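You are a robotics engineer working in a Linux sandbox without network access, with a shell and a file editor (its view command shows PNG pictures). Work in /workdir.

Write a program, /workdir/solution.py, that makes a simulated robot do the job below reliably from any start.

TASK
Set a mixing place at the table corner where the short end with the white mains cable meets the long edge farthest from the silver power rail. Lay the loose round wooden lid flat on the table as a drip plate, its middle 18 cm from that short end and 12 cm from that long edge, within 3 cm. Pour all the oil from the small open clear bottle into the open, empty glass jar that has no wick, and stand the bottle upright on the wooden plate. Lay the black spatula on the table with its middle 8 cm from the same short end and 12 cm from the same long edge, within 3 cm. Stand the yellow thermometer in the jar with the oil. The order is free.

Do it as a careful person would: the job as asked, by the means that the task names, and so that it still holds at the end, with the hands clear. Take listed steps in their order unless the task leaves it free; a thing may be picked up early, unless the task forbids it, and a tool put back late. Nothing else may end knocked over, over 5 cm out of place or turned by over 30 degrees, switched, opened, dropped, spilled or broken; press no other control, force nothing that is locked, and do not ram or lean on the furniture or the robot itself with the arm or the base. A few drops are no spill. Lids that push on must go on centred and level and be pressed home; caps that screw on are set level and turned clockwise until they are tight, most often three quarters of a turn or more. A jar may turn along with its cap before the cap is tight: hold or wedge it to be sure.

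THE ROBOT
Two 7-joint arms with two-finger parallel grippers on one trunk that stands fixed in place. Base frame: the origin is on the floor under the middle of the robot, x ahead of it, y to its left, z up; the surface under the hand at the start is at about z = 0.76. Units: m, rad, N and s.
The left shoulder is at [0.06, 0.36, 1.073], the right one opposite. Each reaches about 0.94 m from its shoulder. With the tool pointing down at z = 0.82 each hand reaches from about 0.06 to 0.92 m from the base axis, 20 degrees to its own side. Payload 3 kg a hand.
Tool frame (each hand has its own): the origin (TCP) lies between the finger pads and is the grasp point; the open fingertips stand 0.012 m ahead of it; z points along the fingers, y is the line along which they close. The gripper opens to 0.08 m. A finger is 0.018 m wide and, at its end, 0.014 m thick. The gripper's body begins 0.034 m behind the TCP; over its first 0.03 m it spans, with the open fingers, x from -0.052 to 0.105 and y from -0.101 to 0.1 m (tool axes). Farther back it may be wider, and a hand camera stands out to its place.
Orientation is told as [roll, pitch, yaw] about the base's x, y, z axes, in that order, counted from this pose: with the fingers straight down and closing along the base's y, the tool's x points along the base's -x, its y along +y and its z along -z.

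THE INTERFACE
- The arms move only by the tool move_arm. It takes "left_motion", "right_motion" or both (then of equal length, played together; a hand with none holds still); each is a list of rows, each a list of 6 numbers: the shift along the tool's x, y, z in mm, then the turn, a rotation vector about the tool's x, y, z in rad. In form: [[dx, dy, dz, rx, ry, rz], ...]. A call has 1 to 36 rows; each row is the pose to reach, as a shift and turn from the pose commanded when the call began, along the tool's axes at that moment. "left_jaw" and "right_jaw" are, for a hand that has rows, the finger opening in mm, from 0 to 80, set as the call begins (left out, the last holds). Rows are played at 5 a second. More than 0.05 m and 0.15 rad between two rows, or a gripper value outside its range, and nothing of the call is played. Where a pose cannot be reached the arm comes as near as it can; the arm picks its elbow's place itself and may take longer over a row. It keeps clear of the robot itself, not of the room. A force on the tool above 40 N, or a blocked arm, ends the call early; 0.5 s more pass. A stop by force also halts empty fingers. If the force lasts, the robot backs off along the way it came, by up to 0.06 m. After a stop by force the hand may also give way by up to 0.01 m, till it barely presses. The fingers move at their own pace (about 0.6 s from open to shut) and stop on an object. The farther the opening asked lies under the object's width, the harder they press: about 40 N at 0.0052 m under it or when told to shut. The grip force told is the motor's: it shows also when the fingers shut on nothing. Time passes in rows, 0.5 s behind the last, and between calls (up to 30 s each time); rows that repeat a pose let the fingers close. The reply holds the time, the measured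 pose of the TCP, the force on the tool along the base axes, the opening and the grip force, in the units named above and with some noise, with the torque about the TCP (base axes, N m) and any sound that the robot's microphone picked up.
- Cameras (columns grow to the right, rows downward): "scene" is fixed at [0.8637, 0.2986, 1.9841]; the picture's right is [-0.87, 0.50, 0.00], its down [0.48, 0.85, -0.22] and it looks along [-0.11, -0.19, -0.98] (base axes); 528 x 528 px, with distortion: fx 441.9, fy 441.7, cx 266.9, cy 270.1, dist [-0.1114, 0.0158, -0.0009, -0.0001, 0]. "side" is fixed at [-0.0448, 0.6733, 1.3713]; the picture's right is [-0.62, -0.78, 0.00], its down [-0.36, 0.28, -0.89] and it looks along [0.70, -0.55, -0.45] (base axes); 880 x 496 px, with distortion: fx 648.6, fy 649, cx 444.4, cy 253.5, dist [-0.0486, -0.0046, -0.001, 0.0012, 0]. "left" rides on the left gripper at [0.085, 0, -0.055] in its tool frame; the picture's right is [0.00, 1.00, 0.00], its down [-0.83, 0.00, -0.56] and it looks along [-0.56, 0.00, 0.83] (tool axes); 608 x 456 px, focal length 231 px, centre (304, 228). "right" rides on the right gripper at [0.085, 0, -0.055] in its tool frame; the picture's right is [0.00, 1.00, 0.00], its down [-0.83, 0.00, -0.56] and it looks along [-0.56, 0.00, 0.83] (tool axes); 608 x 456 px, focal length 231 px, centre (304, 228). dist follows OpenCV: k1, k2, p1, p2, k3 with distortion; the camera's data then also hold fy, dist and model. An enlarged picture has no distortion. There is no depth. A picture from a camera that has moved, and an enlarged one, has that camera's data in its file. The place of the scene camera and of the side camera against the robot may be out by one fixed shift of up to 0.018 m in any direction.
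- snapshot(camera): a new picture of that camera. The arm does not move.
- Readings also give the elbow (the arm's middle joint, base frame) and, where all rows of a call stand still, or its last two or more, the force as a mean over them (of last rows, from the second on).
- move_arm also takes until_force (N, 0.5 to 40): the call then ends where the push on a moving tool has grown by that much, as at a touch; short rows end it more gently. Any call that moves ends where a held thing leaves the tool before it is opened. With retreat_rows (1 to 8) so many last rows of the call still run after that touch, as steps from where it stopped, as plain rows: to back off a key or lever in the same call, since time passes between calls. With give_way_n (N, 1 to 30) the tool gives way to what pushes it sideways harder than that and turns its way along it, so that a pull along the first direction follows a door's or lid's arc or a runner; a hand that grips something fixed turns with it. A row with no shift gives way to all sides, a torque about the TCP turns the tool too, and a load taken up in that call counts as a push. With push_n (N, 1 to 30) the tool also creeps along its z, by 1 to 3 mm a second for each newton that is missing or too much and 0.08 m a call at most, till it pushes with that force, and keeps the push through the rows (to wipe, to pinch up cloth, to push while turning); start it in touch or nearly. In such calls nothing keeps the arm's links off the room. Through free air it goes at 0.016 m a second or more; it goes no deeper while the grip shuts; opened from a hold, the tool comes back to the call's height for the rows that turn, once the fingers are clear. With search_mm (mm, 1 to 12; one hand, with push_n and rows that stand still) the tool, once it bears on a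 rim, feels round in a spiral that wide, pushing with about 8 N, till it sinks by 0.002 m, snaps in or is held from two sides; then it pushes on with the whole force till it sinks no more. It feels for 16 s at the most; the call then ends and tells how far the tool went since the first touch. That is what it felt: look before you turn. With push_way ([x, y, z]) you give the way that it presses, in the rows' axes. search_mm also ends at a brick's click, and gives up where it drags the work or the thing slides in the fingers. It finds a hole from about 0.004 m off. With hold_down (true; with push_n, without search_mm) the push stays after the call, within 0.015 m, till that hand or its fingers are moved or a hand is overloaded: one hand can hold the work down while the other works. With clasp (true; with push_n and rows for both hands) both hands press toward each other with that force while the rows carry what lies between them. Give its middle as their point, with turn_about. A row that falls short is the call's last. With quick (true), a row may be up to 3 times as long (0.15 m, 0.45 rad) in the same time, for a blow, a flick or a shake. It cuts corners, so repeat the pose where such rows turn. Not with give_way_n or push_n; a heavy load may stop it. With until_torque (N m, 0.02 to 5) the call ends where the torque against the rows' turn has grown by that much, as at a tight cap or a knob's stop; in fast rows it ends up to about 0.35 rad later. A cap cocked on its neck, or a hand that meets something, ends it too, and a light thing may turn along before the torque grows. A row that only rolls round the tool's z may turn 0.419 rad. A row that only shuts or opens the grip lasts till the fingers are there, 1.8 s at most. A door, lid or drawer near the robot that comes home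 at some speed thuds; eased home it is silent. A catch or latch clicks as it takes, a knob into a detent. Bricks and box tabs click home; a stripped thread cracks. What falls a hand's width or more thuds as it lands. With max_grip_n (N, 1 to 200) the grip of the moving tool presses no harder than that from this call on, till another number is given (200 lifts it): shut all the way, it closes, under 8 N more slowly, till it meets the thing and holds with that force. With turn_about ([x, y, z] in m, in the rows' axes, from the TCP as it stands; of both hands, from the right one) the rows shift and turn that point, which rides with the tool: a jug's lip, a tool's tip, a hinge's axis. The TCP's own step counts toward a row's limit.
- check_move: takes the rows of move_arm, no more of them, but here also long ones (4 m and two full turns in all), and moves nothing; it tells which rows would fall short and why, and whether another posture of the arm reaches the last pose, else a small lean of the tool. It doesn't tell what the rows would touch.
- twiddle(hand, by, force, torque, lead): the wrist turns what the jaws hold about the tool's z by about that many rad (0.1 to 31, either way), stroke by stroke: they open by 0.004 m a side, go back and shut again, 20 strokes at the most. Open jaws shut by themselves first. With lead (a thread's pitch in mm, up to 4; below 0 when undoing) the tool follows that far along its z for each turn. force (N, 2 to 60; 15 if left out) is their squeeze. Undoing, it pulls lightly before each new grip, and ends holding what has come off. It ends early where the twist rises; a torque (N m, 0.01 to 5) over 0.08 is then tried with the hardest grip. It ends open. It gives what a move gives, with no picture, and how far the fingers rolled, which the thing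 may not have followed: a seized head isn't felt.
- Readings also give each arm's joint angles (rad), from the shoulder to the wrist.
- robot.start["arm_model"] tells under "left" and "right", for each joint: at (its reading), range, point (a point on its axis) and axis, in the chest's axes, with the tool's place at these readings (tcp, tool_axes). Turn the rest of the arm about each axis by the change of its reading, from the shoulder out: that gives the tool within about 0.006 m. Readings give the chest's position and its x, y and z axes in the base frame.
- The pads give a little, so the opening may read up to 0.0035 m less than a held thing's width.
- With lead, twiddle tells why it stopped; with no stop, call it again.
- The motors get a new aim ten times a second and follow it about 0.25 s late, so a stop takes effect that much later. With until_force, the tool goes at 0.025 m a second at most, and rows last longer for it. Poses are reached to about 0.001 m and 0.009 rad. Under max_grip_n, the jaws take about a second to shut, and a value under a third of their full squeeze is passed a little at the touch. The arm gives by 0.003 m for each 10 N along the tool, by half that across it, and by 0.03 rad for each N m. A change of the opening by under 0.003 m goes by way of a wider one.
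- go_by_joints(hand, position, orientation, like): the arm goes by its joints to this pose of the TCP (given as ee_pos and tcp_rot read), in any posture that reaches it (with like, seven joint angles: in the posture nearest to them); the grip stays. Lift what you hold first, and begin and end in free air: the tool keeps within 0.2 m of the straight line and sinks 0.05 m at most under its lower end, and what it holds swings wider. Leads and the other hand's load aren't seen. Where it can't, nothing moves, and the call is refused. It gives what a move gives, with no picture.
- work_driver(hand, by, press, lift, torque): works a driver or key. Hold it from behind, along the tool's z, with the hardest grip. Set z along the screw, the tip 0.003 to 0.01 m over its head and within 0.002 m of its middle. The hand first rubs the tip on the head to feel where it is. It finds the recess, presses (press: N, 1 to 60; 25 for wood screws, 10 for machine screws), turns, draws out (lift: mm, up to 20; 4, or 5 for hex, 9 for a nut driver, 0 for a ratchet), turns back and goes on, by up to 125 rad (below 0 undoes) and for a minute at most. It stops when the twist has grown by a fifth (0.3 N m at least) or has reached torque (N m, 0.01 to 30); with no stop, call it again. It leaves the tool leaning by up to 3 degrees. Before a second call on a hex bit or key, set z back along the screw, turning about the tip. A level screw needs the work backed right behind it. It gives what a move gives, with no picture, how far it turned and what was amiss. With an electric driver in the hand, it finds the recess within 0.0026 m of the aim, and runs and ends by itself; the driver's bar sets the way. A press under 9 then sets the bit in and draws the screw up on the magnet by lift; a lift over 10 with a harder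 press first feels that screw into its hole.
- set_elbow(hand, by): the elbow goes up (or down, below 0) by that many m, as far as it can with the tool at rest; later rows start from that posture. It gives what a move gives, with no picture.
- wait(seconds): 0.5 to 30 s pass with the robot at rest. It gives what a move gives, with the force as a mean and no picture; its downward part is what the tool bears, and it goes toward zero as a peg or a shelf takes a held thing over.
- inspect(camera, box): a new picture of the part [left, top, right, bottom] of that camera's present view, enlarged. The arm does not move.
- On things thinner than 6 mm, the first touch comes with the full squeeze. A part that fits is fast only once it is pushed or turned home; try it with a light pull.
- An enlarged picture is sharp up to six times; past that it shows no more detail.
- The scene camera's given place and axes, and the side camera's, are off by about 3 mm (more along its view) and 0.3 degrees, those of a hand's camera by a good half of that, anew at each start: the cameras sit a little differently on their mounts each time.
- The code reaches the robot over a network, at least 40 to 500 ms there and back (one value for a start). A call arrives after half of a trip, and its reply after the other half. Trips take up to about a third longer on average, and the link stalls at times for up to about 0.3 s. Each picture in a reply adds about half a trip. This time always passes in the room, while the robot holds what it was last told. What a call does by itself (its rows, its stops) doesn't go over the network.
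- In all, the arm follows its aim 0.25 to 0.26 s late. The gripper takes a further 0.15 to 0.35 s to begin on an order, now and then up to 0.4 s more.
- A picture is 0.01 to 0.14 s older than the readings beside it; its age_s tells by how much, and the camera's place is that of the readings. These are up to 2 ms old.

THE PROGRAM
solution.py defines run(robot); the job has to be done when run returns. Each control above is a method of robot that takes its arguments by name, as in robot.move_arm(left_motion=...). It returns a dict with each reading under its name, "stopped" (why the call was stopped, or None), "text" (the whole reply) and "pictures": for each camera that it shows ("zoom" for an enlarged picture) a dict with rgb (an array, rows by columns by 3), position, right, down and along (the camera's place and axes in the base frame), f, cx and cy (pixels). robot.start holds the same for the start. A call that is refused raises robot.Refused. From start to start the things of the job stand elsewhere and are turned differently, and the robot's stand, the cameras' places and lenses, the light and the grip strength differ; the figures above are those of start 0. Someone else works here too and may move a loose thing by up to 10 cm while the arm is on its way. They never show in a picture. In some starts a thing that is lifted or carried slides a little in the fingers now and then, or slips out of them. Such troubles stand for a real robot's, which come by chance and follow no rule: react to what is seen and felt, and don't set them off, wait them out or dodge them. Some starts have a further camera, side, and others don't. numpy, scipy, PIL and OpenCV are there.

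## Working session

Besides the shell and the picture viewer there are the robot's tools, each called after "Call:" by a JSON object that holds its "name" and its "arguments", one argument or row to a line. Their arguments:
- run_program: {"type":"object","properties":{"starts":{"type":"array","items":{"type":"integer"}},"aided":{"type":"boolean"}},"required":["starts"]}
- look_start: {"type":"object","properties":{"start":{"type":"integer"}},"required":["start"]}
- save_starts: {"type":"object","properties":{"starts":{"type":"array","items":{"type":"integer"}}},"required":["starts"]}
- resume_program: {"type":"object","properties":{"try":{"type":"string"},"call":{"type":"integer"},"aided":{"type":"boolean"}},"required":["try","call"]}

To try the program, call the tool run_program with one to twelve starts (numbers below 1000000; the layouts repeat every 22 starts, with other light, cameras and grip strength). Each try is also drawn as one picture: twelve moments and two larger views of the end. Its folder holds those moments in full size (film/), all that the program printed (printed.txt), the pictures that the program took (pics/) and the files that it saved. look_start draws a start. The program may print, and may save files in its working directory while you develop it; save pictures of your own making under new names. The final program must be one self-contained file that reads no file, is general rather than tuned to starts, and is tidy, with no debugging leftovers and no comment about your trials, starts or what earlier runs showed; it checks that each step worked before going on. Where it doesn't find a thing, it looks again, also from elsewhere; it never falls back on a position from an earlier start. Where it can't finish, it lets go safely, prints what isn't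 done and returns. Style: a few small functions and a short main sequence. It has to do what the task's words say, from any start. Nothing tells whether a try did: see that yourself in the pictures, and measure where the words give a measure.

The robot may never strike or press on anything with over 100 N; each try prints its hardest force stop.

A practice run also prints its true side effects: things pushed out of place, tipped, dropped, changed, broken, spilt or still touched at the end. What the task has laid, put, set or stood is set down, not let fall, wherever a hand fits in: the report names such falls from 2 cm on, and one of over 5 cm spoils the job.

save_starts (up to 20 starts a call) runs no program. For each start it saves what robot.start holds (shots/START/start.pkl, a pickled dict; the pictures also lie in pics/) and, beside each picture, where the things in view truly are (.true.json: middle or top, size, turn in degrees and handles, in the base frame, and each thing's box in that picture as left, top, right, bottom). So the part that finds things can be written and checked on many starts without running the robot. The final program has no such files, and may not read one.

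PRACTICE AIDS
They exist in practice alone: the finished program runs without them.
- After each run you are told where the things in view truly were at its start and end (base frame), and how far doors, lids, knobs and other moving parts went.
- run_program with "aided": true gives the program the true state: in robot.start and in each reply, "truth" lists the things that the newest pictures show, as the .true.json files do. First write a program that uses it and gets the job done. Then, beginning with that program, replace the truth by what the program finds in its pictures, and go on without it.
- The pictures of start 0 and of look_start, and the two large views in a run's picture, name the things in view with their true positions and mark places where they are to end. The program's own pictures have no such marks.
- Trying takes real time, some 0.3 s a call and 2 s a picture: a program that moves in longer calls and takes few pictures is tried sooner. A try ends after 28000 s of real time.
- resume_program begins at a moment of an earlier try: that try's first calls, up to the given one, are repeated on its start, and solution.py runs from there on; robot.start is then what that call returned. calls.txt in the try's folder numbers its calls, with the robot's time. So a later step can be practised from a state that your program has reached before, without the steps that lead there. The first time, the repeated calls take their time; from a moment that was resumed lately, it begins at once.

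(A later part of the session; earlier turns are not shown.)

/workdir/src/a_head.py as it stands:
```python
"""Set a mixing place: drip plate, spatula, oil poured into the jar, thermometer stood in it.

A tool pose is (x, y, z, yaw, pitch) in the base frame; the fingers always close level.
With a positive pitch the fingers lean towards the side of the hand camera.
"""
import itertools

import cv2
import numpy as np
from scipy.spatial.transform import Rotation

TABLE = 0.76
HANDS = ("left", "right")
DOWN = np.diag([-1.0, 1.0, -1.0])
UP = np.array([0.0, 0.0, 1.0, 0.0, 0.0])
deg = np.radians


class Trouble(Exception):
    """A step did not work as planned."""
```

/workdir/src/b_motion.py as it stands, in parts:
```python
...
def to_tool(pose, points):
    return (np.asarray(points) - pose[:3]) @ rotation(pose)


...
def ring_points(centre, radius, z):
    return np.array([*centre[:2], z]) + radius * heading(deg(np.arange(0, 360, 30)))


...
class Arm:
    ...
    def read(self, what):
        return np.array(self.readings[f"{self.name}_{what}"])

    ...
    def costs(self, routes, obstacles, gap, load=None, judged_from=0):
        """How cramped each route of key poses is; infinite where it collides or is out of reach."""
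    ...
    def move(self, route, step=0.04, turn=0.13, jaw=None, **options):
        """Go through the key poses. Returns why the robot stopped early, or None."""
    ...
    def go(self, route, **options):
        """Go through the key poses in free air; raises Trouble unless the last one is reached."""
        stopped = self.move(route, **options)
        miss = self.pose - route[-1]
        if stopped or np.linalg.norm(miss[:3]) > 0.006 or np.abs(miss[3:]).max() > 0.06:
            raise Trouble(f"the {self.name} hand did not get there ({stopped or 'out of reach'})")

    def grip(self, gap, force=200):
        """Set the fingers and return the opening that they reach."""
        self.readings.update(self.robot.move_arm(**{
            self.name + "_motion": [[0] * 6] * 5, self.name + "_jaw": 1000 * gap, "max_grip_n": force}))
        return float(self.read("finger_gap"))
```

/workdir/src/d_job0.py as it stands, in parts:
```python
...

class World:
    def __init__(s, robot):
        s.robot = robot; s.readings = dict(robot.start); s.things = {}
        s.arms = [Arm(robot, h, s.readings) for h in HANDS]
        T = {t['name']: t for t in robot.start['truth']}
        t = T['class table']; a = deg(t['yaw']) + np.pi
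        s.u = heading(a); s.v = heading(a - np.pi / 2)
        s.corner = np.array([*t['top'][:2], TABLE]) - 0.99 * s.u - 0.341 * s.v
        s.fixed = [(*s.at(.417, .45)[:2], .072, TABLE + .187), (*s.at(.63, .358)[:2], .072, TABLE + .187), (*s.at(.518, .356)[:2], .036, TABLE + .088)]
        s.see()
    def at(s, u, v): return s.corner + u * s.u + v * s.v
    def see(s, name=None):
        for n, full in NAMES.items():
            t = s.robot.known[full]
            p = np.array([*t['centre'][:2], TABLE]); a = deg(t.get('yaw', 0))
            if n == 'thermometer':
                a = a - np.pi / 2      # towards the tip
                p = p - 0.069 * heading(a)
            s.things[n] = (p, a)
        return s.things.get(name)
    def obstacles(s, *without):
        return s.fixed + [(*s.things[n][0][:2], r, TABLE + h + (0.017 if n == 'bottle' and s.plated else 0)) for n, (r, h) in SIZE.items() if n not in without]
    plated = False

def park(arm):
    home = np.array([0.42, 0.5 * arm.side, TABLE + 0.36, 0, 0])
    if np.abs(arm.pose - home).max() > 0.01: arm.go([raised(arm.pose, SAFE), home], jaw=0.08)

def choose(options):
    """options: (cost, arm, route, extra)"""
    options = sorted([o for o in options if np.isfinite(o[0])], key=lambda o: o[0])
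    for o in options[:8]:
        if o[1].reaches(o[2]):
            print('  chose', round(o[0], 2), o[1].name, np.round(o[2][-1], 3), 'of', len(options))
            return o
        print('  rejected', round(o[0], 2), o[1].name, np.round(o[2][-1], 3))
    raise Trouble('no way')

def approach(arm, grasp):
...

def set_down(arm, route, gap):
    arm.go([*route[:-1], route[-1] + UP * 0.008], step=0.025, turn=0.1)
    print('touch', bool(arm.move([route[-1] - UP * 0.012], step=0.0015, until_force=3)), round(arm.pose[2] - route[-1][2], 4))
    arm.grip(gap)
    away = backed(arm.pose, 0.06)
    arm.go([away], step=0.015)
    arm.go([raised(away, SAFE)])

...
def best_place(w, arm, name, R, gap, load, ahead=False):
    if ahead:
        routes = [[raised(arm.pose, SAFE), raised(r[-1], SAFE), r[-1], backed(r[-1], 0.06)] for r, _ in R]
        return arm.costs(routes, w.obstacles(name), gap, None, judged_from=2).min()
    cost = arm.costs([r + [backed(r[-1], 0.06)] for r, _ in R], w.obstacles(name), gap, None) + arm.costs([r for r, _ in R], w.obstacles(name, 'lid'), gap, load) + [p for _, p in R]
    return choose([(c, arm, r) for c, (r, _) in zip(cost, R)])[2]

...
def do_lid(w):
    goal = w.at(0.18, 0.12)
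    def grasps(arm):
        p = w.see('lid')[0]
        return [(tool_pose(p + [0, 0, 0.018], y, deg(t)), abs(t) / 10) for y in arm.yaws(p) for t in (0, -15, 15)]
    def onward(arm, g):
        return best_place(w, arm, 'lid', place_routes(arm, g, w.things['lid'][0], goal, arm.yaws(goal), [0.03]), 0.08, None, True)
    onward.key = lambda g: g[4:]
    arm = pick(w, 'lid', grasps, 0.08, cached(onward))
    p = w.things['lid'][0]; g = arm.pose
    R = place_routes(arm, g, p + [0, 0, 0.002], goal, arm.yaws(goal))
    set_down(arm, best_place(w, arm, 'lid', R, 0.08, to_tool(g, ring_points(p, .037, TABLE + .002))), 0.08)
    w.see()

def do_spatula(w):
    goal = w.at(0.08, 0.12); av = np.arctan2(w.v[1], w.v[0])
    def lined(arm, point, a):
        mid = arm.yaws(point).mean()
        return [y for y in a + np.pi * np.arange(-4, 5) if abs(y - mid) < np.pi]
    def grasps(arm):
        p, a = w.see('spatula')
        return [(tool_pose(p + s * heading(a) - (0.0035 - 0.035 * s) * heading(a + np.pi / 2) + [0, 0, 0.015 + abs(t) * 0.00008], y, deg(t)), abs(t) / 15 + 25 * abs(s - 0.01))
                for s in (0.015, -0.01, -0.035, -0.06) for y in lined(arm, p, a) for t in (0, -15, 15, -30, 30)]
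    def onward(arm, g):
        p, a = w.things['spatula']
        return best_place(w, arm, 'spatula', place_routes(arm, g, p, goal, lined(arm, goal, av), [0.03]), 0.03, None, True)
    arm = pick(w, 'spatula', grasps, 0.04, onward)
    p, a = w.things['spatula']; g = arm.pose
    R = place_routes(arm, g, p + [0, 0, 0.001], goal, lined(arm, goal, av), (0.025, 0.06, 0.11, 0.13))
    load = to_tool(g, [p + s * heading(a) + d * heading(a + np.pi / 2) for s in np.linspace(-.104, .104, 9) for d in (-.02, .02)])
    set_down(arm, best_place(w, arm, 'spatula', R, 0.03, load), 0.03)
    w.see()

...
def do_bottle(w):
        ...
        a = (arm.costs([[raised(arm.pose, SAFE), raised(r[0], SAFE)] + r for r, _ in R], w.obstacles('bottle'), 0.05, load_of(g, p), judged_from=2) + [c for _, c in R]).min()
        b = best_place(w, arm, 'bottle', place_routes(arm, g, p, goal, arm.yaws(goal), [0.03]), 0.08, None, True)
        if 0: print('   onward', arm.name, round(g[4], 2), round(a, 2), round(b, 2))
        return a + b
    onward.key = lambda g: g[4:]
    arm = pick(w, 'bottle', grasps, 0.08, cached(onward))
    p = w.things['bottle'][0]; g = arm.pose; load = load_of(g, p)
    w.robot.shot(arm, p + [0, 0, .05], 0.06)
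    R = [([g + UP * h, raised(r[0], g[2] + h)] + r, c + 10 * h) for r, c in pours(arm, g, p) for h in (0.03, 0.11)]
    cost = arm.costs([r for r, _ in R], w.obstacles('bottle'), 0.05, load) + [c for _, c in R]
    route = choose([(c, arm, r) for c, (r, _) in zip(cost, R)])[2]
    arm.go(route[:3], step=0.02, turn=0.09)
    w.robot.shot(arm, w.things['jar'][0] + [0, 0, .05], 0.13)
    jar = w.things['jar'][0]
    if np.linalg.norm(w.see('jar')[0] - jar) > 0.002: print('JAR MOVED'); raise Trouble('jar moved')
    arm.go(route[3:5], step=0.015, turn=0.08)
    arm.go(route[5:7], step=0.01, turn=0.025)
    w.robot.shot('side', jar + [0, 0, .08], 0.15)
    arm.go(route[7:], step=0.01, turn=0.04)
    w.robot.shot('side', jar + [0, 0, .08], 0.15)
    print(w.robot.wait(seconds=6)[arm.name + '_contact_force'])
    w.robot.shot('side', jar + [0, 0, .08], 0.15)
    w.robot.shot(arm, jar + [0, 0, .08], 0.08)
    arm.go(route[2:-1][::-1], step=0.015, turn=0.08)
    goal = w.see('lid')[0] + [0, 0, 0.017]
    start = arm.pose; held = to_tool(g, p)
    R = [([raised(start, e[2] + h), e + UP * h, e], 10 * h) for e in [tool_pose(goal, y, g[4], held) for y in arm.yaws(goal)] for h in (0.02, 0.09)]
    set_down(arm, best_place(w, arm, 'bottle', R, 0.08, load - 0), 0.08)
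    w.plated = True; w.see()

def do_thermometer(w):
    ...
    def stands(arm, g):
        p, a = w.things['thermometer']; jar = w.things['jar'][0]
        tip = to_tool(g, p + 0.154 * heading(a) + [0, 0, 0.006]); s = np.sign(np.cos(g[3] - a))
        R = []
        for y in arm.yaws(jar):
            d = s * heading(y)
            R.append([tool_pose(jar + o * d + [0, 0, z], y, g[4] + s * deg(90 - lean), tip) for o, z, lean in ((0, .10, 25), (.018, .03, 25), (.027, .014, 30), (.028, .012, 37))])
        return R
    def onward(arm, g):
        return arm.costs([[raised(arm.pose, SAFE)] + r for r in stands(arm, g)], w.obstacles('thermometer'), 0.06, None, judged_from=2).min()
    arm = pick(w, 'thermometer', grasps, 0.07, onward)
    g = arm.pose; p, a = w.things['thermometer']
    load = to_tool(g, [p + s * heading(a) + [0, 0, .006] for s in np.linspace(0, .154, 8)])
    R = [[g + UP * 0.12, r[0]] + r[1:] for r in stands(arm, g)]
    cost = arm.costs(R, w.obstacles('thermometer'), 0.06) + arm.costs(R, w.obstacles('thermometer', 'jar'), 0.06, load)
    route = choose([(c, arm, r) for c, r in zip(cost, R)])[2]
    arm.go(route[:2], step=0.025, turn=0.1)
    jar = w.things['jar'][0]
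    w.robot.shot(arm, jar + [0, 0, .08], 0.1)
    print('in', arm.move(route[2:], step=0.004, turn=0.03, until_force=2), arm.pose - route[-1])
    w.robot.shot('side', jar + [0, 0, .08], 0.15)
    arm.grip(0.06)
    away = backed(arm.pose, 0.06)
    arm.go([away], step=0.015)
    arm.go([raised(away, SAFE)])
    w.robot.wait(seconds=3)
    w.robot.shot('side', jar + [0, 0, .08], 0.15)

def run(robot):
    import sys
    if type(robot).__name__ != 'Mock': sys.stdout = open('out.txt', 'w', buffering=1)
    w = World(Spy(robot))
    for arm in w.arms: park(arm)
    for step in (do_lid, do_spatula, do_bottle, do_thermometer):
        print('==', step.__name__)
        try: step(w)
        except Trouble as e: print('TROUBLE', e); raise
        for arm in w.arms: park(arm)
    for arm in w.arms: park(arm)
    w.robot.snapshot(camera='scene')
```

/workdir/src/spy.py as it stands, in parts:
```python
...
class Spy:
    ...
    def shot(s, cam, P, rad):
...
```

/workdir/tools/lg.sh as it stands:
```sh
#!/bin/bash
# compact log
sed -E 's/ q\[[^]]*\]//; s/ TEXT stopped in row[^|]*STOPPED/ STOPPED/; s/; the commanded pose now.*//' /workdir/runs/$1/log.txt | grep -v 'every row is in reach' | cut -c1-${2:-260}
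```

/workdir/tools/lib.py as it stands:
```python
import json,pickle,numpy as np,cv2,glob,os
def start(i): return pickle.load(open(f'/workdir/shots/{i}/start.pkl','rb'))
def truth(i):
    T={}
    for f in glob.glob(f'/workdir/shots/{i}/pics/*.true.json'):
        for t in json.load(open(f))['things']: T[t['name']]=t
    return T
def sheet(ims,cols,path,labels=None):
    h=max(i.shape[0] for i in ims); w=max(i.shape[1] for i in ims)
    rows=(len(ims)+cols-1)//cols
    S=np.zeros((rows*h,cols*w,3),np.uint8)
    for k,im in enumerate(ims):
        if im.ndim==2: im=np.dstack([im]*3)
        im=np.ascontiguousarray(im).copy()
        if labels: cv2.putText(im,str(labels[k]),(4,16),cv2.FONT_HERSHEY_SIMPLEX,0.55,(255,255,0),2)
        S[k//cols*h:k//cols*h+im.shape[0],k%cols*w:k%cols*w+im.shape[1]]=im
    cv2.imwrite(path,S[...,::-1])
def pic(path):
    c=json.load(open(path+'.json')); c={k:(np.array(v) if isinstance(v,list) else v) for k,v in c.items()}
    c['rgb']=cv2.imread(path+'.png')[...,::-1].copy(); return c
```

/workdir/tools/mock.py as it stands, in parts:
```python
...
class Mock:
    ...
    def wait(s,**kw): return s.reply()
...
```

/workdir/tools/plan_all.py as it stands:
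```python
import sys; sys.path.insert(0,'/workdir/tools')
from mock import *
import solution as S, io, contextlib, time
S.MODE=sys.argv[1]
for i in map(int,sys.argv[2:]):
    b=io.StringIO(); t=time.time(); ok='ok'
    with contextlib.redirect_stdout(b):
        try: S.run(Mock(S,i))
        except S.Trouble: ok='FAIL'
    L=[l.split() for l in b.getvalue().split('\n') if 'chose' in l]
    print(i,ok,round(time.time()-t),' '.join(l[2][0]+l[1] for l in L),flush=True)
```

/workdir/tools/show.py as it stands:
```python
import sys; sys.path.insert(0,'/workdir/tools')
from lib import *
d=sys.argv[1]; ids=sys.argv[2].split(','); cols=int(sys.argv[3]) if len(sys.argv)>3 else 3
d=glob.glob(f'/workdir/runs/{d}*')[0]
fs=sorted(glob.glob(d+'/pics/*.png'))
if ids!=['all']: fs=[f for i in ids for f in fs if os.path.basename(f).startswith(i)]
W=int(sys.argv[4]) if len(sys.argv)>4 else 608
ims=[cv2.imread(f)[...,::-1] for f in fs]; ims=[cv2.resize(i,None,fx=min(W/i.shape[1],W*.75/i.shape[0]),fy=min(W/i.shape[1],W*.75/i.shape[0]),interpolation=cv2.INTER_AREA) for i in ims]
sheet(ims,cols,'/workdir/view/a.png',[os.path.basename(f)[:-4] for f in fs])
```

View /workdir/view/a.png

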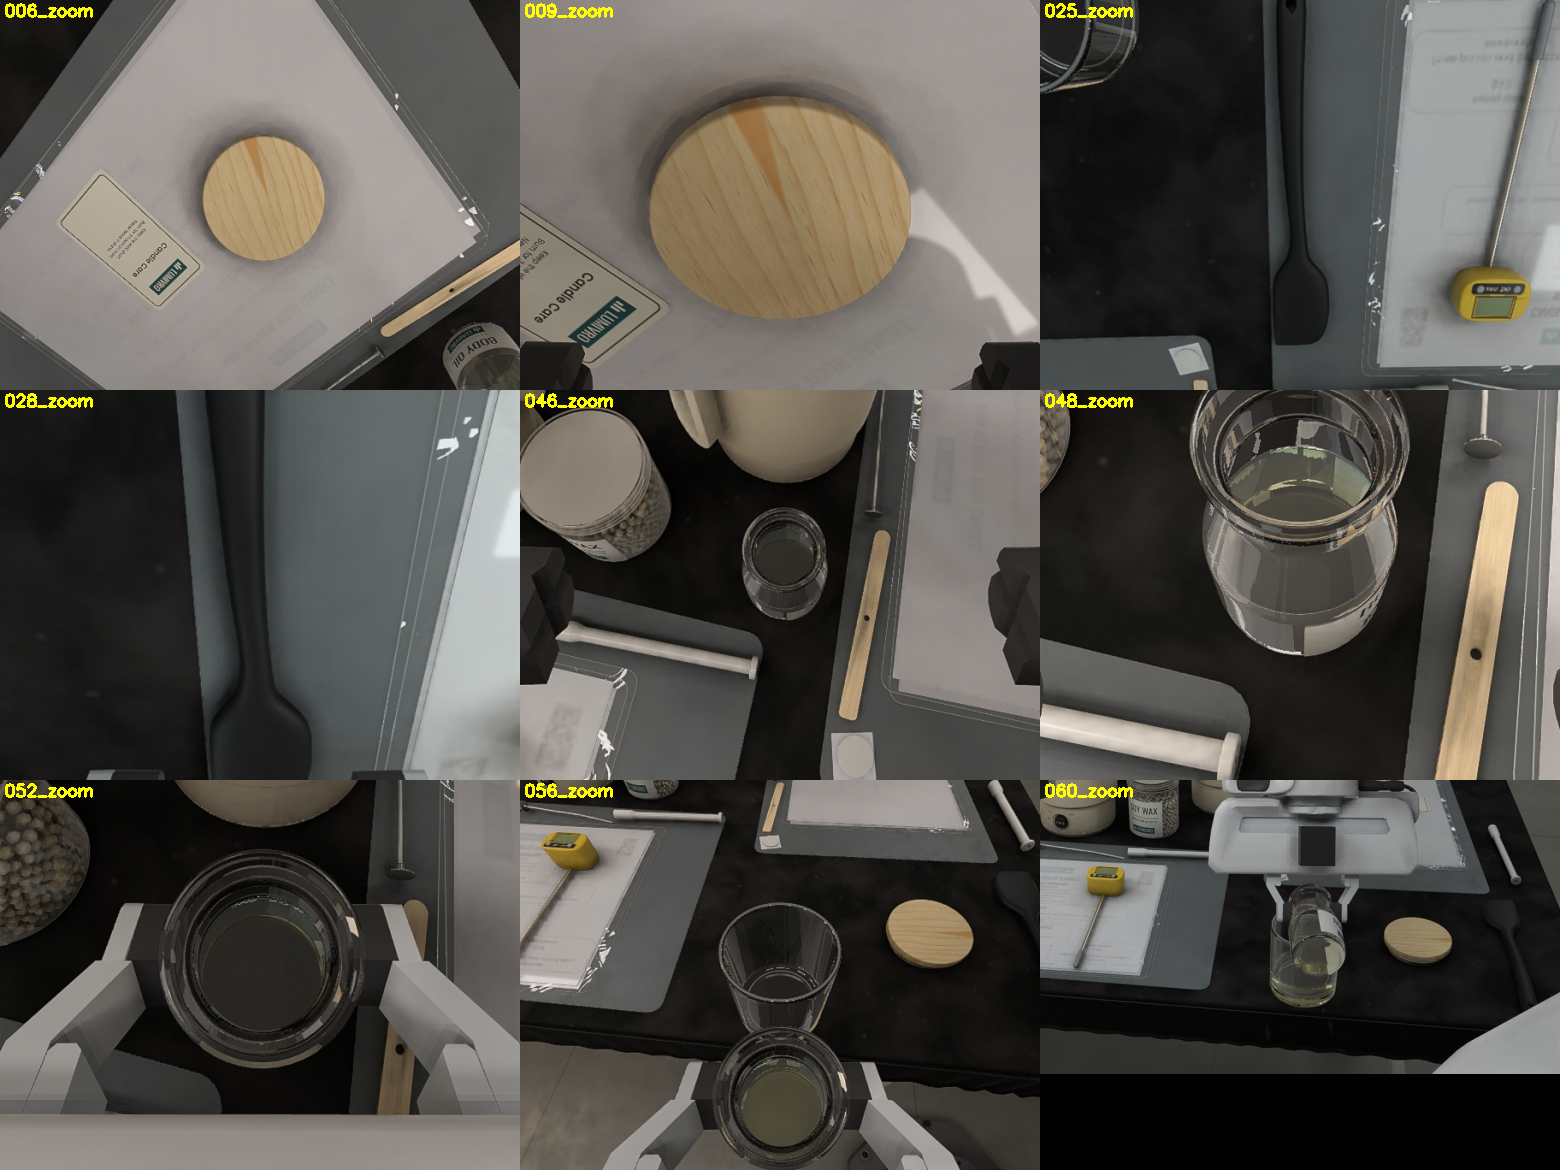

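```bash
cd /workdir && python3 -c "
import sys; sys.path.insert(0,'tools')
from lib import *
ids=[1,3,6,8,13,19]
sheet([start(i)['pictures']['scene']['rgb'] for i in ids],3,'view/a.png',ids)
"; cp runs/009_start0/pics/100_scene.png view/b.png
```

```text
(no output)
```

View /workdir/view/a.png

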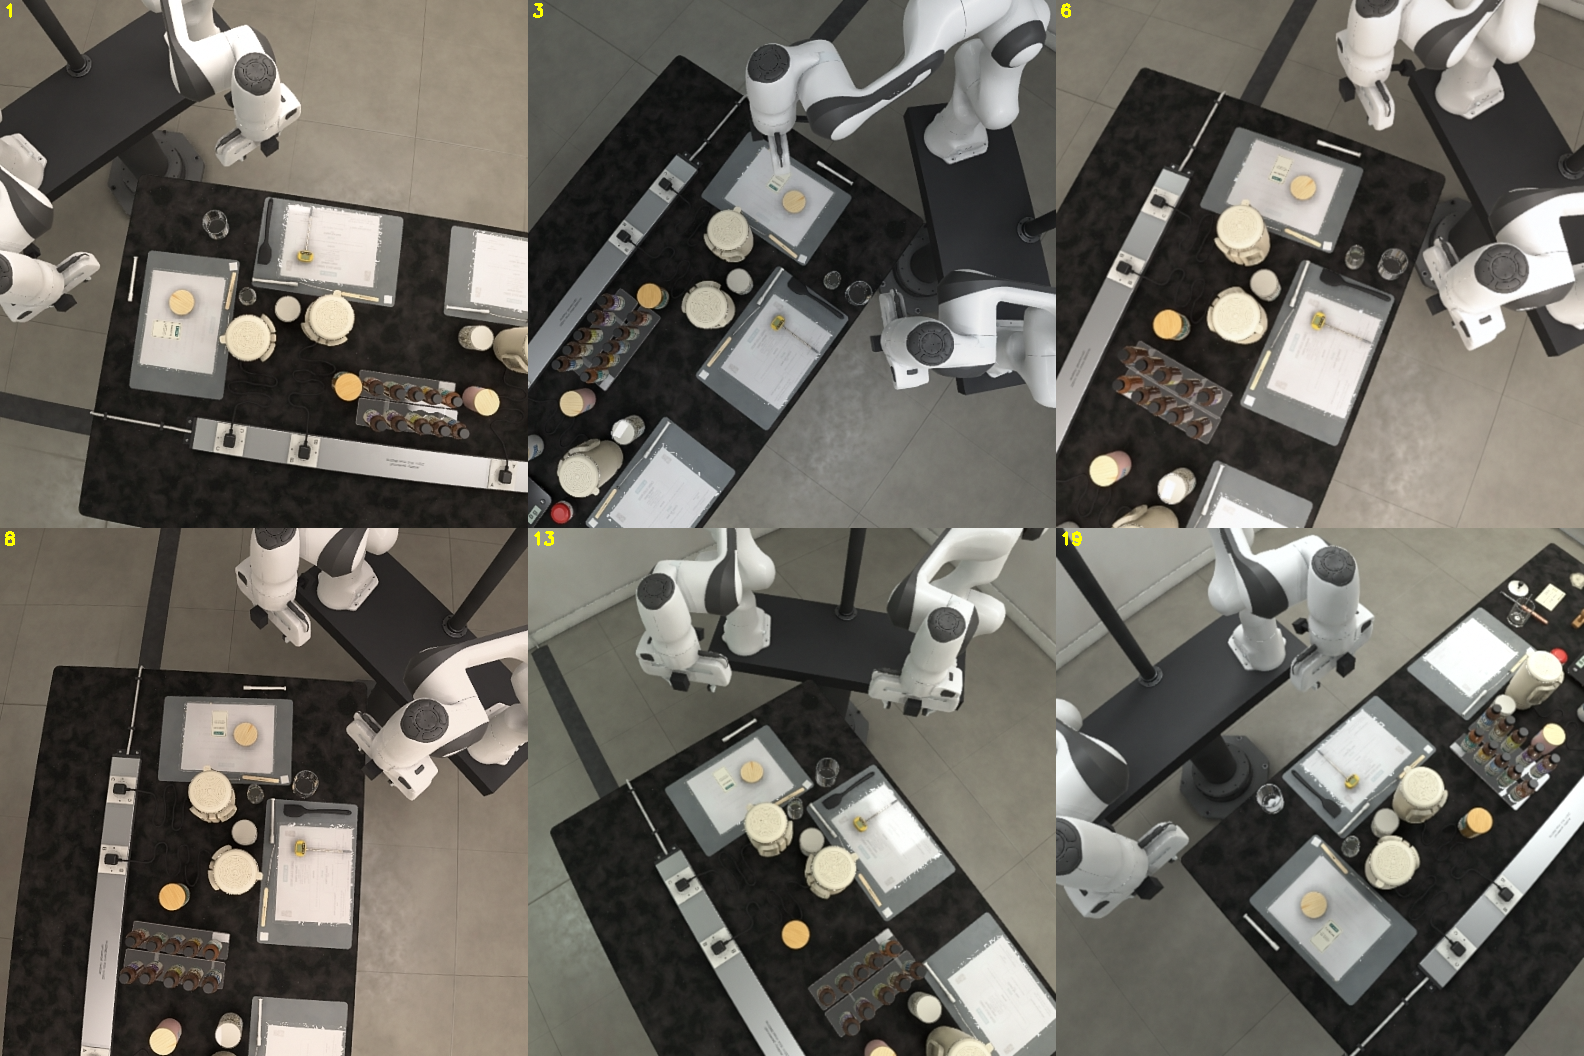

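View /workdir/view/b.png

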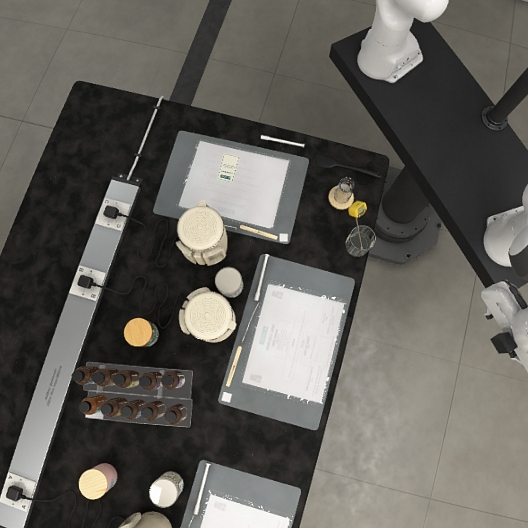

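```bash
cd /workdir && bash tools/lg.sh 009_start0 200 | sed -n '1,14p;60,110p'; python3 tools/show.py 009_start0 062,065,066,082,084,092,098 4 400
```

```text
0 t=0.0 start 
      TRUTH wooden lid [0.643, -0.163, 0.771] y-135.0 t0; oil bottle [0.746, 0.004, 0.805] y-43.0 t0; candle jar [0.47, 0.146, 0.8] y145.0 t0; spatula [0.62, 0.166, 0.765] y-45.0 t4; thermometer [0.70
1 t=2.7 move_arm left_jaw=80.0 left[10] p[0.4193, 0.5014, 1.1201] r[-0.002, 0.0, 0.0] F[0.7, 0.3, -0.3] gap 0.0799 g0.2
2 t=6.2 move_arm right_jaw=80.0 right[12] p[0.4198, -0.5004, 1.1199] r[0.0, 0.0, 0.0] F[0.0, 0.4, -0.7] gap 0.0799 g0.0
4 t=10.7 move_arm right_jaw=80.0 right[13] p[0.6427, -0.1632, 1.0301] r[-0.004, 0.0, 0.063] F[0.5, 0.8, -0.3] gap 0.0799 g0.1
5 t=None inspect camera=right box=[214, 56, 393, 235]
6 t=13.2 move_arm  right[6] p[0.6427, -0.1622, 0.8383] r[0.003, 0.0, 0.063] F[0.1, 0.3, 0.3] gap 0.0799 g0.0
7 t=None inspect camera=right box=[215, 133, 390, 308]
8 t=17.4 move_arm until_force=6 right[14] p[0.6432, -0.1627, 0.778] r[0.003, 0.0, 0.063] F[0.2, -0.4, -0.1] gap 0.0799 g0.1
9 t=19.7 move_arm right_jaw=0 max_grip_n=200 right[5] p[0.6432, -0.1627, 0.7781] r[0.003, 0.0, 0.063] F[-0.1, -0.6, 0.5] gap 0.0723 g39.5
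11 t=24.1 move_arm  right[15] p[0.4384, 0.0004, 0.7832] r[-0.001, 0.0, 0.502] F[0.4, -0.9, -0.3] gap 0.0723 g40.3
      TRUTH wooden lid [0.439, 0.0, 0.776] y-110.0 t1
12 t=26.3 move_arm until_force=3 right[14] p[0.4382, 0.0009, 0.7762] r[-0.001, 0.0, 0.502] F[-0.3, -0.5, 0.3] gap 0.0723 g39.9 STOPPED stopped in row 7 (right hand): the force on the tool changed by a
      TRUTH wooden lid [0.438, 0.001, 0.769] y-110.0 t1
      TRUTH oil bottle [0.437, 0.001, 0.823] y-13.0 t0
55 t=136.2 move_arm right_jaw=80.0 max_grip_n=200 right[5] p[0.4356, 0.0009, 0.8528] r[0.007, 1.089, 3.115] F[-0.8, 0.2, -0.5] gap 0.08 g0.0
56 t=138.2 move_arm  right[6] p[0.3828, 0.0021, 0.8811] r[0.007, 1.091, 3.124] F[0.0, -0.5, 0.5] gap 0.08 g0.1
57 t=140.1 move_arm  right[5] p[0.3822, 0.0012, 1.0295] r[-0.016, 1.087, 3.105] F[0.7, 0.2, 0.5] gap 0.08 g0.0
58 t=143.7 move_arm right_jaw=80.0 right[14] p[0.4009, -0.2493, 1.0763] r[0.002, 0.55, 1.548] F[-0.3, -0.2, -0.2] gap 0.08 g0.0
59 t=147.3 move_arm right_jaw=80.0 right[14] p[0.4213, -0.4998, 1.1194] r[0.005, -0.003, 0.003] F[-0.5, -0.1, -0.6] gap 0.08 g0.1
61 t=151.6 move_arm left_jaw=70.0 left[14] p[0.7543, 0.2055, 1.0287] r[-0.003, 0.127, -0.789] F[-0.3, -0.6, 0.0] gap 0.0699 g0.1
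62 t=None inspect camera=left box=[216, 77, 392, 253]
63 t=154.2 move_arm  left[6] p[0.756, 0.2063, 0.8399] r[0.0, 0.119, -0.787] F[-0.2, 0.1, -0.5] gap 0.0699 g0.1
64 t=None inspect camera=left box=[216, 135, 388, 307]
65 t=158.3 move_arm until_force=6 left[14] p[0.7501, 0.2119, 0.7791] r[0.0, 0.119, -0.778] F[0.0, 0.6, 0.6] gap 0.0699 g0.1
66 t=160.6 move_arm left_jaw=0 max_grip_n=200 left[5] p[0.7501, 0.2118, 0.7792] r[0.0, 0.119, -0.778] F[-0.3, 0.1, 0.2] gap 0.0445 g40.0
68 t=165.8 move_arm  left[20] p[0.4712, 0.0927, 1.0046] r[0.005, -1.018, -1.532] F[0.1, 0.1, 0.0] gap 0.0445 g39.7
      TRUTH thermometer [0.471, 0.118, 0.94] y-178.0 t155
69 t=172.3 move_arm until_force=2 left[30] p[0.4716, 0.1006, 0.9085] r[-0.005, -0.862, -1.526] F[0.6, -0.2, -0.7] gap 0.0445 g40.3 STOPPED stopped in row 28 (left hand): the force on the tool changed 
      TRUTH thermometer [0.47, 0.136, 0.849] y-178.0 t146
70 t=None inspect camera=side box=[405, 249, 619, 463]
71 t=174.8 move_arm left_jaw=60.0 max_grip_n=200 left[5] p[0.4716, 0.1005, 0.9086] r[0.004, -0.853, -1.533] F[0.4, 0.6, 0.2] gap 0.0603 g0.0
      TRUTH thermometer [0.464, 0.126, 0.842] y-167.0 t138
72 t=176.9 move_arm  left[6] p[0.4699, 0.1462, 0.9482] r[-0.009, -0.848, -1.524] F[0.1, 0.4, -1.5] gap 0.0603 g0.1
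73 t=178.8 move_arm  left[4] p[0.4701, 0.1467, 1.0298] r[0.004, -0.854, -1.538] F[0.1, -0.8, 0.6] gap 0.0603 g0.0
74 t=182.7 wait seconds=3
75 t=None inspect camera=side box=[405, 249, 619, 463]
76 t=187.4 move_arm left_jaw=80.0 left[16] p[0.42, 0.499, 1.1201] r[-0.002, 0.0, -0.002] F[0.0, 0.0, 0.2] gap 0.08 g0.0
77 t=None snapshot camera=scene TEXT taken
```

View /workdir/view/a.png

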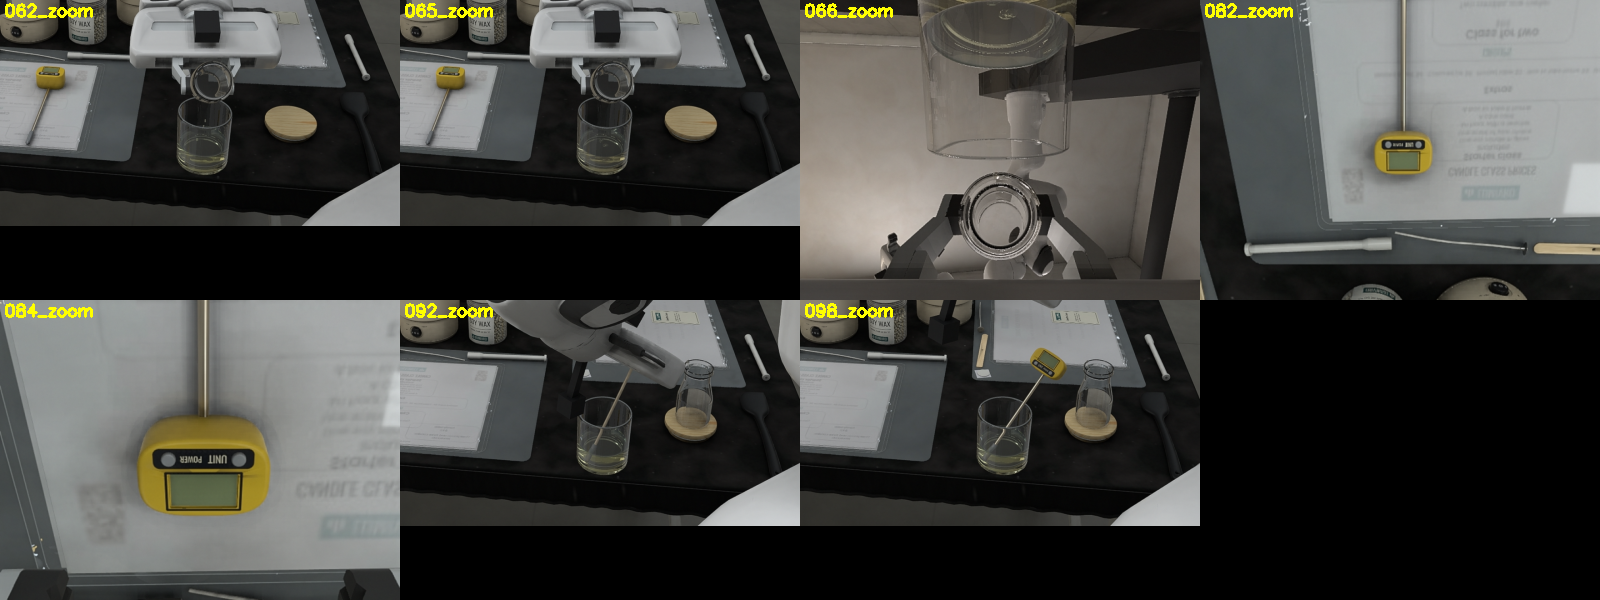

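```bash
cd /workdir && bash tools/lg.sh 009_start1 420 | sed -n '18,42p'; cat runs/009_start1/out.txt | head -30
```

```text
16 t=31.8 move_arm right_jaw=80.0 right[15] p[0.421, -0.5019, 1.1199] r[0.0, 0.004, 0.004] F[-0.3, -0.5, 0.2] gap 0.0797 g0.1
18 t=36.9 move_arm left_jaw=40.0 left[12] p[0.6442, 0.2121, 1.0302] r[0.004, 0.002, -0.787] F[-0.1, 0.1, 0.0] gap 0.04 g0.0
19 t=None inspect camera=left box=[223, 103, 391, 271]
20 t=39.5 move_arm  left[6] p[0.6451, 0.2099, 0.836] r[-0.005, 0.0, -0.787] F[0.2, 0.7, 0.8] gap 0.04 g0.1
21 t=None inspect camera=left box=[239, 212, 382, 354]
22 t=42.9 move_arm until_force=6 left[14] p[0.645, 0.2089, 0.7738] r[0.003, 0.0, -0.787] F[-0.5, 0.2, -0.6] gap 0.04 g0.0
23 t=44.9 move_arm left_jaw=0 max_grip_n=200 left[5] p[0.645, 0.2089, 0.7738] r[0.003, 0.0, -0.778] F[0.5, 0.4, 0.1] gap 0.0132 g37.9
25 t=50.5 move_arm  left[25] p[0.3904, -0.0316, 0.781] r[-0.001, -0.002, -0.793] F[-0.2, 0.3, 0.0] gap 0.0132 g38.2
      TRUTH spatula [0.434, -0.071, 0.772] y-47.0 t14
26 t=52.8 move_arm until_force=3 left[15] p[0.3917, -0.0327, 0.7723] r[0.0, -0.004, -0.786] F[-0.6, 0.3, -0.3] gap 0.0131 g38.1 TEXT stops so far: 1, the hardest at 40 N|stopped in row 9 (left hand): the force on the tool passed its limit at 40 N (the readings are from after the stop); the commanded pose is now the measured one STOPPED stopped in row 9 (left hand): the force on the tool passed its limit at 40 N (the 
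      TRUTH spatula [0.436, -0.072, 0.765] y-47.0 t14
27 t=54.8 move_arm left_jaw=30.0 max_grip_n=200 left[5] p[0.3916, -0.0327, 0.7723] r[0.0, -0.004, -0.786] F[-0.1, -0.4, -0.6] gap 0.0297 g0.0 TEXT stops so far: 1, the hardest at 40 N
      TRUTH spatula [0.436, -0.072, 0.764] y-47.0 t4
28 t=56.5 move_arm  left[6] p[0.3913, -0.0323, 0.8322] r[0.0, -0.007, -0.785] F[0.5, -0.3, -0.8] gap 0.0297 g0.0 TEXT stops so far: 1, the hardest at 40 N
29 t=58.3 move_arm  left[6] p[0.392, -0.0329, 1.0311] r[0.0, -0.009, -0.785] F[-0.6, 0.2, 0.8] gap 0.0297 g0.1 TEXT stops so far: 1, the hardest at 40 N
30 t=63.0 move_arm left_jaw=80.0 left[16] p[0.4212, 0.5002, 1.1201] r[0.0, 0.007, -0.002] F[0.3, -1.4, -0.4] gap 0.0801 g0.0 TEXT stops so far: 1, the hardest at 40 N
32 t=67.2 move_arm right_jaw=80.0 right[13] p[0.5941, -0.2395, 1.0761] r[-0.003, 0.546, 1.4] F[-0.1, 0.3, 1.0] gap 0.0797 g0.1 TEXT stops so far: 1, the hardest at 40 N
33 t=70.5 move_arm right_jaw=80.0 right[13] p[0.7636, 0.0229, 1.0282] r[0.003, 1.08, 2.812] F[-0.1, 0.3, 0.2] gap 0.0797 g0.1 TEXT stops so far: 1, the hardest at 40 N
34 t=None inspect camera=right box=[224, 221, 384, 381]
35 t=72.4 move_arm  right[6] p[0.765, 0.0227, 0.8624] r[-0.005, 1.081, 2.799] F[0.3, -0.5, 0.1] gap 0.0797 g0.1 TEXT stops so far: 1, the hardest at 40 N
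36 t=None inspect camera=right box=[239, 204, 369, 334]
37 t=75.8 move_arm until_force=6 right[14] p[0.8158, 0.0035, 0.8368] r[-0.005, 1.081, 2.798] F[0.4, -0.1, -0.3] gap 0.0797 g0.1 TEXT stops so far: 1, the hardest at 40 N
38 t=78.0 move_arm right_jaw=0 max_grip_n=200 right[5] p[0.8158, 0.0037, 0.8369] r[-0.005, 1.081, 2.799] F[-0.3, 0.2, 0.8] gap 0.0393 g38.0 TEXT stops so far: 1, the hardest at 40 N
39 t=None inspect camera=right box=[194, 219, 410, 436]
41 t=84.4 move_arm  right[28] p[0.5231, 0.1052, 0.8643] r[-0.003, 1.085, 2.491] F[0.1, 0.4, -0.8] gap 0.0393 g38.1 TEXT stops so far: 1, the hardest at 40 N
== do_lid
  chose 2.14 right [ 0.714 -0.162  0.778  0.032 -0.262] of 49
stop None
gap 0.0721 37.8
  chose 1.55 right [ 0.508 -0.     0.776  0.676 -0.263] of 21
touch True 0.0
== do_spatula
  chose 1.99 left [ 0.645  0.21   0.775 -0.785  0.   ] of 25
stop None
gap 0.0132 37.9
  chose 1.12 left [ 0.393 -0.033  0.773 -0.785  0.   ] of 4
touch True -0.0005
== do_bottle
  chose 3.57 right [0.815 0.005 0.835 2.804 1.082] of 18
stop None
gap 0.0393 38.0
  chose 3.64 right [ 0.593  0.051  0.879  2.493 -1.153] of 6
[0.2, -0.7, -1.4]
  chose 1.07 right [ 5.080e-01 -1.000e-03  8.540e-01  3.032e+00  1.081e+00] of 18
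touch True -0.0003
== do_thermometer
  chose 2.57 left [ 0.821  0.211  0.779 -0.785  0.   ] of 1
stop None
gap 0.0446 38.6
  chose 2.65 left [ 0.619  0.006  0.901 -1.047 -0.928] of 9
in stopped in row 27 (left hand): the force on the tool changed by as much as was asked; the commanded pose now lies on the row's line, as far along as the tool got [-0.00745162  0.01356081  0.00999911  0.00512658 -0.1119755 ]
```

```bash
cd /workdir && cp src/d_job0.py src/d_job1.py && python3 - <<'E'
import re
s=open('src/d_job1.py').read()
s=s.replace("""    raise Trouble('no way')
""","""    raise NoWay('no way')
""")
s=s.replace("class World:","class NoWay(Trouble): pass\nclass World:")
s=s.replace("for s in (0.015, -0.01, -0.035, -0.06)","for s in (0.015, -0.01, -0.03)")
s=s.replace("def set_down(arm, route, gap):","def set_down(arm, route, gap, below=0.008):").replace("route[-1] - UP * 0.012","route[-1] - UP * below")
s=s.replace("set_down(arm, best_place(w, arm, 'spatula', R, 0.03, load), 0.03)","set_down(arm, best_place(w, arm, 'spatula', R, 0.03, load), 0.03, 0.0)\n    w.robot.shot(arm, goal, 0.14)")
s=s.replace("set_down(arm, best_place(w, arm, 'lid', R, 0.08, to_tool(g, ring_points(p, .037, TABLE + .002))), 0.08)","set_down(arm, best_place(w, arm, 'lid', R, 0.08, to_tool(g, ring_points(p, .037, TABLE + .002))), 0.08, 0.004)\n    w.robot.shot(arm, goal, 0.14)")
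s=s.replace("(0.025, 0.06, 0.11, 0.13))","(0.025, 0.06, 0.11, 0.135))")
s=s.replace("R = [[g + UP * 0.12, r[0]] + r[1:] for r in stands(arm, g)]","R = [[g + UP * h, r[0] + UP * k] + r for r in stands(arm, g) for h, k in ((.12, 0), (.2, 0.03), (.27, 0.1))]")
s=s.replace("""    arm.go(route[:2], step=0.025, turn=0.1)
    jar = w.things['jar'][0]
    w.robot.shot(arm, jar + [0, 0, .08], 0.1)
    print('in', arm.move(route[2:]""","""    w.robot.shot(arm, p + [0, 0, .01], 0.1)
    arm.go(route[:3], step=0.025, turn=0.1)
    jar = w.things['jar'][0]
    w.robot.snapshot(camera=arm.name)
    w.robot.shot('scene', jar + [0, 0, .08], 0.2)
    if np.linalg.norm(w.see('jar')[0] - jar) > 0.002: print('JAR MOVED'); raise Trouble('jar moved')
    print('in', arm.move(route[3:]""")
s=s.replace("for h in (0.03, 0.11)]\n    cost = arm.costs([r for r, _ in R], w.obstacles('bottle'), 0.05, load)","for h in (0.03, 0.11, 0.2)]\n    cost = arm.costs([r for r, _ in R], w.obstacles('bottle'), 0.05, load)")
s=s.replace("""    w.robot.shot('side', jar + [0, 0, .08], 0.15)
    arm.go(route[7:], step=0.01, turn=0.04)
    w.robot.shot('side', jar + [0, 0, .08], 0.15)
""","""    arm.go(route[7:], step=0.01, turn=0.04)
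""")
s=s.replace("""    w.robot.shot('side', jar + [0, 0, .08], 0.15)
    w.robot.shot(arm, jar + [0, 0, .08], 0.08)
    arm.go(route[2:-1][::-1], step=0.015, turn=0.08)
""","""    w.robot.shot(arm, jar + [0, 0, .08], 0.08)
    arm.go(route[2:-1][::-1], step=0.015, turn=0.08)
    w.robot.shot(arm, jar + [0, 0, .05], 0.13)
    w.poured = True
""")
s=s.replace("""    w.robot.shot('side', jar + [0, 0, .08], 0.15)
    arm.grip(0.06)""","    arm.grip(0.06)")
s=s.replace("""    w.robot.wait(seconds=3)
    w.robot.shot('side', jar + [0, 0, .08], 0.15)
""","""    w.robot.shot(arm, jar + [0, 0, .08], 0.15)
""")
s=s[:s.index("def run(robot):")]+'''
def survey(w, tag):
    for arm in w.arms: park(arm)
    w.robot.snapshot(camera='scene')
    mid = w.at(0.32, 0.22)
    w.robot.shot('scene', mid, 0.42)
    for arm in w.arms:
        arm.go([np.array([max(mid[0], 0.42) - 0.02, mid[1] + 0.17 * arm.side, TABLE + 0.32, 0, deg(25)])])
    for arm in w.arms:
        w.robot.snapshot(camera=arm.name)
        w.robot.shot(arm, mid, 0.3)
    for arm in w.arms: park(arm)

def run(robot):
    import sys
    mock = type(robot).__name__ == 'Mock'
    if not mock: sys.stdout = open('out.txt', 'w', buffering=1)
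    w = World(Spy(robot))
    survey(w, 'a')
    todo = [do_lid, do_spatula, do_bottle, do_thermometer]
    for attempt in range(8):
        for step in todo[:2]:
            if step is do_thermometer and len(todo) > 1: continue
            print('==', step.__name__)
            try: step(w); todo.remove(step); break
            except Trouble as e:
                print('TROUBLE', e)
                holding = [a for a in w.arms if 0.005 < a.read('finger_gap') and a.read('grip_force') > 10]
                if holding:
                    if mock: raise
                    print('still holding'); return
                if isinstance(e, NoWay): continue
                w.robot.wait(seconds=1)
                for a in w.arms: w.robot.snapshot(camera=a.name)
                for a in w.arms: park(a)
                w.robot.snapshot(camera='scene'); w.see()
                break
        for arm in w.arms: park(arm)
        if not todo: break
    if todo and mock: raise Trouble('left')
    survey(w, 'b')
'''
open('src/d_job1.py','w').write(s)
E
cat src/a_head.py src/b_motion.py src/spy.py src/d_job1.py > solution.py; cd scratch; (python3 ../tools/plan_all.py neck 0 1 2 3 4 5 6 7 8 9 10 > a.txt 2>&1 & python3 ../tools/plan_all.py neck 11 12 13 14 15 16 17 18 19 20 21 > b.txt 2>&1; wait); cat a.txt b.txt
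```

```text
0 ok 5 r0.08 r0.38 l0.89 l1.1 r3.44 r3.76 r1.11 l0.59 l0.23
1 ok 5 r2.14 r1.86 l2.83 l1.93 r3.59 r3.64 r1.06 l2.57 l2.04
2 ok 4 r0.02 r0.28 l1.07 l1.1 r3.36 r3.72 r0.95 l1.4 l0.06
3 FAIL 12 r0.01 r0.27 r3.15 r3.15 r3.15 r3.15 r3.15 r3.15 r3.15
4 ok 4 r0.05 r0.3 l1.62 l1.38 r3.44 r3.76 r1.03 l0.58 l0.12
5 ok 5 r0.05 r0.3 l1.01 l2.02 r3.44 r3.76 r0.94 l0.58 l0.06
6 FAIL 12 r0.03 r0.3 r3.08 r3.08 r3.08 r3.08 r3.08 r3.08 r3.08
7 ok 5 r0.05 r0.46 l3.49 l3.35 r3.47 r3.75 r0.98 l0.55 l0.08
8 ok 5 r0.01 r0.28 l2.26 l1.67 l6.24 l2.93 l0.21 l0.51 l0.07
9 ok 5 r0.02 r0.29 l1.03 l1.1 r4.9 r4.32 r1.27 l2.61 l1.99
10 ok 5 r0.01 r0.28 l4.83 l5.01 r3.41 r3.78 r0.91 l0.5 l0.07
11 ok 4 r0.05 r0.45 l3.49 l2.01 r3.51 r3.78 r0.98 l0.54 l0.05
12 ok 4 r0.01 r0.3 l4.89 l5.63 r3.45 r3.74 r0.66 l0.6 l0.09
13 ok 4 r0.01 r0.27 l2.66 l1.79 r5.55 r3.96 r0.94 l0.52 l0.09
14 ok 5 r0.04 r0.31 l4.86 l2.3 r3.42 r3.75 r0.97 l0.6 l0.09
15 ok 4 r0.04 r0.31 l3.39 l2.86 r3.42 r3.75 r0.97 l0.6 l0.1
16 ok 4 r0.01 r0.28 l3.47 l6.96 r3.47 r3.75 r0.93 l0.56 l0.06
17 ok 4 r0.02 r0.88 l1.88 l2.13 l2.87 l2.73 l0.23 l0.52 l0.02
18 ok 4 r0.05 r0.46 l10.06 l7.2 r3.47 r3.75 r0.97 l0.55 l0.08
19 ok 5 r1.65 r0.46 r0.84 r1.46 r3.23 r2.92 r1.47 l0.42 l0.36
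20 FAIL 10 r2.09 r2.22 l1.03 l1.35 r3.08 r3.08 r3.08 r3.08 r3.08 r3.08
21 ok 5 r0.01 r0.28 l2.72 l2.78 r3.44 r3.76 r0.94 l0.58 l0.06
```

```bash
cd /workdir/scratch && cat > dbg.py <<'E'
import sys; sys.path.insert(0,'/workdir/tools')
from mock import *
import solution as S
try: S.run(Mock(S,int(sys.argv[1])))
except S.Trouble as e: print(e)
E
python3 dbg.py 3 | head -12; python3 dbg.py 20 | head -16; grep -n "for h in (0.03, 0.11" ../solution.py
```

```text
== do_lid
  chose 0.01 right [ 0.608 -0.198  0.778  0.026  0.   ] of 80
stop None
gap 0.0724 0.0
  chose 0.27 right [ 0.403 -0.034  0.776 -0.026  0.   ] of 65
touch False -0.004
== do_spatula
TROUBLE no way
== do_bottle
  chose 3.15 right [ 0.531  0.071  0.835 -1.088  1.082] of 26
stop None
gap 0.048 0.0
== do_lid
  chose 2.09 right [ 0.679 -0.127  0.778  0.098 -0.262] of 69
stop None
gap 0.0724 0.1
  chose 2.22 right [ 0.473  0.036  0.776  1.026 -0.262] of 11
touch False -0.004
== do_spatula
  chose 1.03 left [ 0.663  0.205  0.775 -0.785  0.   ] of 20
stop None
gap 0.011 0.0
  chose 1.35 left [ 0.392 -0.031  0.774 -0.785  0.   ] of 4
touch False 0.0
== do_bottle
  chose 3.08 right [ 0.557  0.059  0.835 -0.868  1.082] of 35
stop None
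gap 0.048 0.1
449:    R = [([g + UP * h, raised(r[0], g[2] + h)] + r, c + 10 * h) for r, c in pours(arm, g, p) for h in (0.03, 0.11, 0.2)]
```

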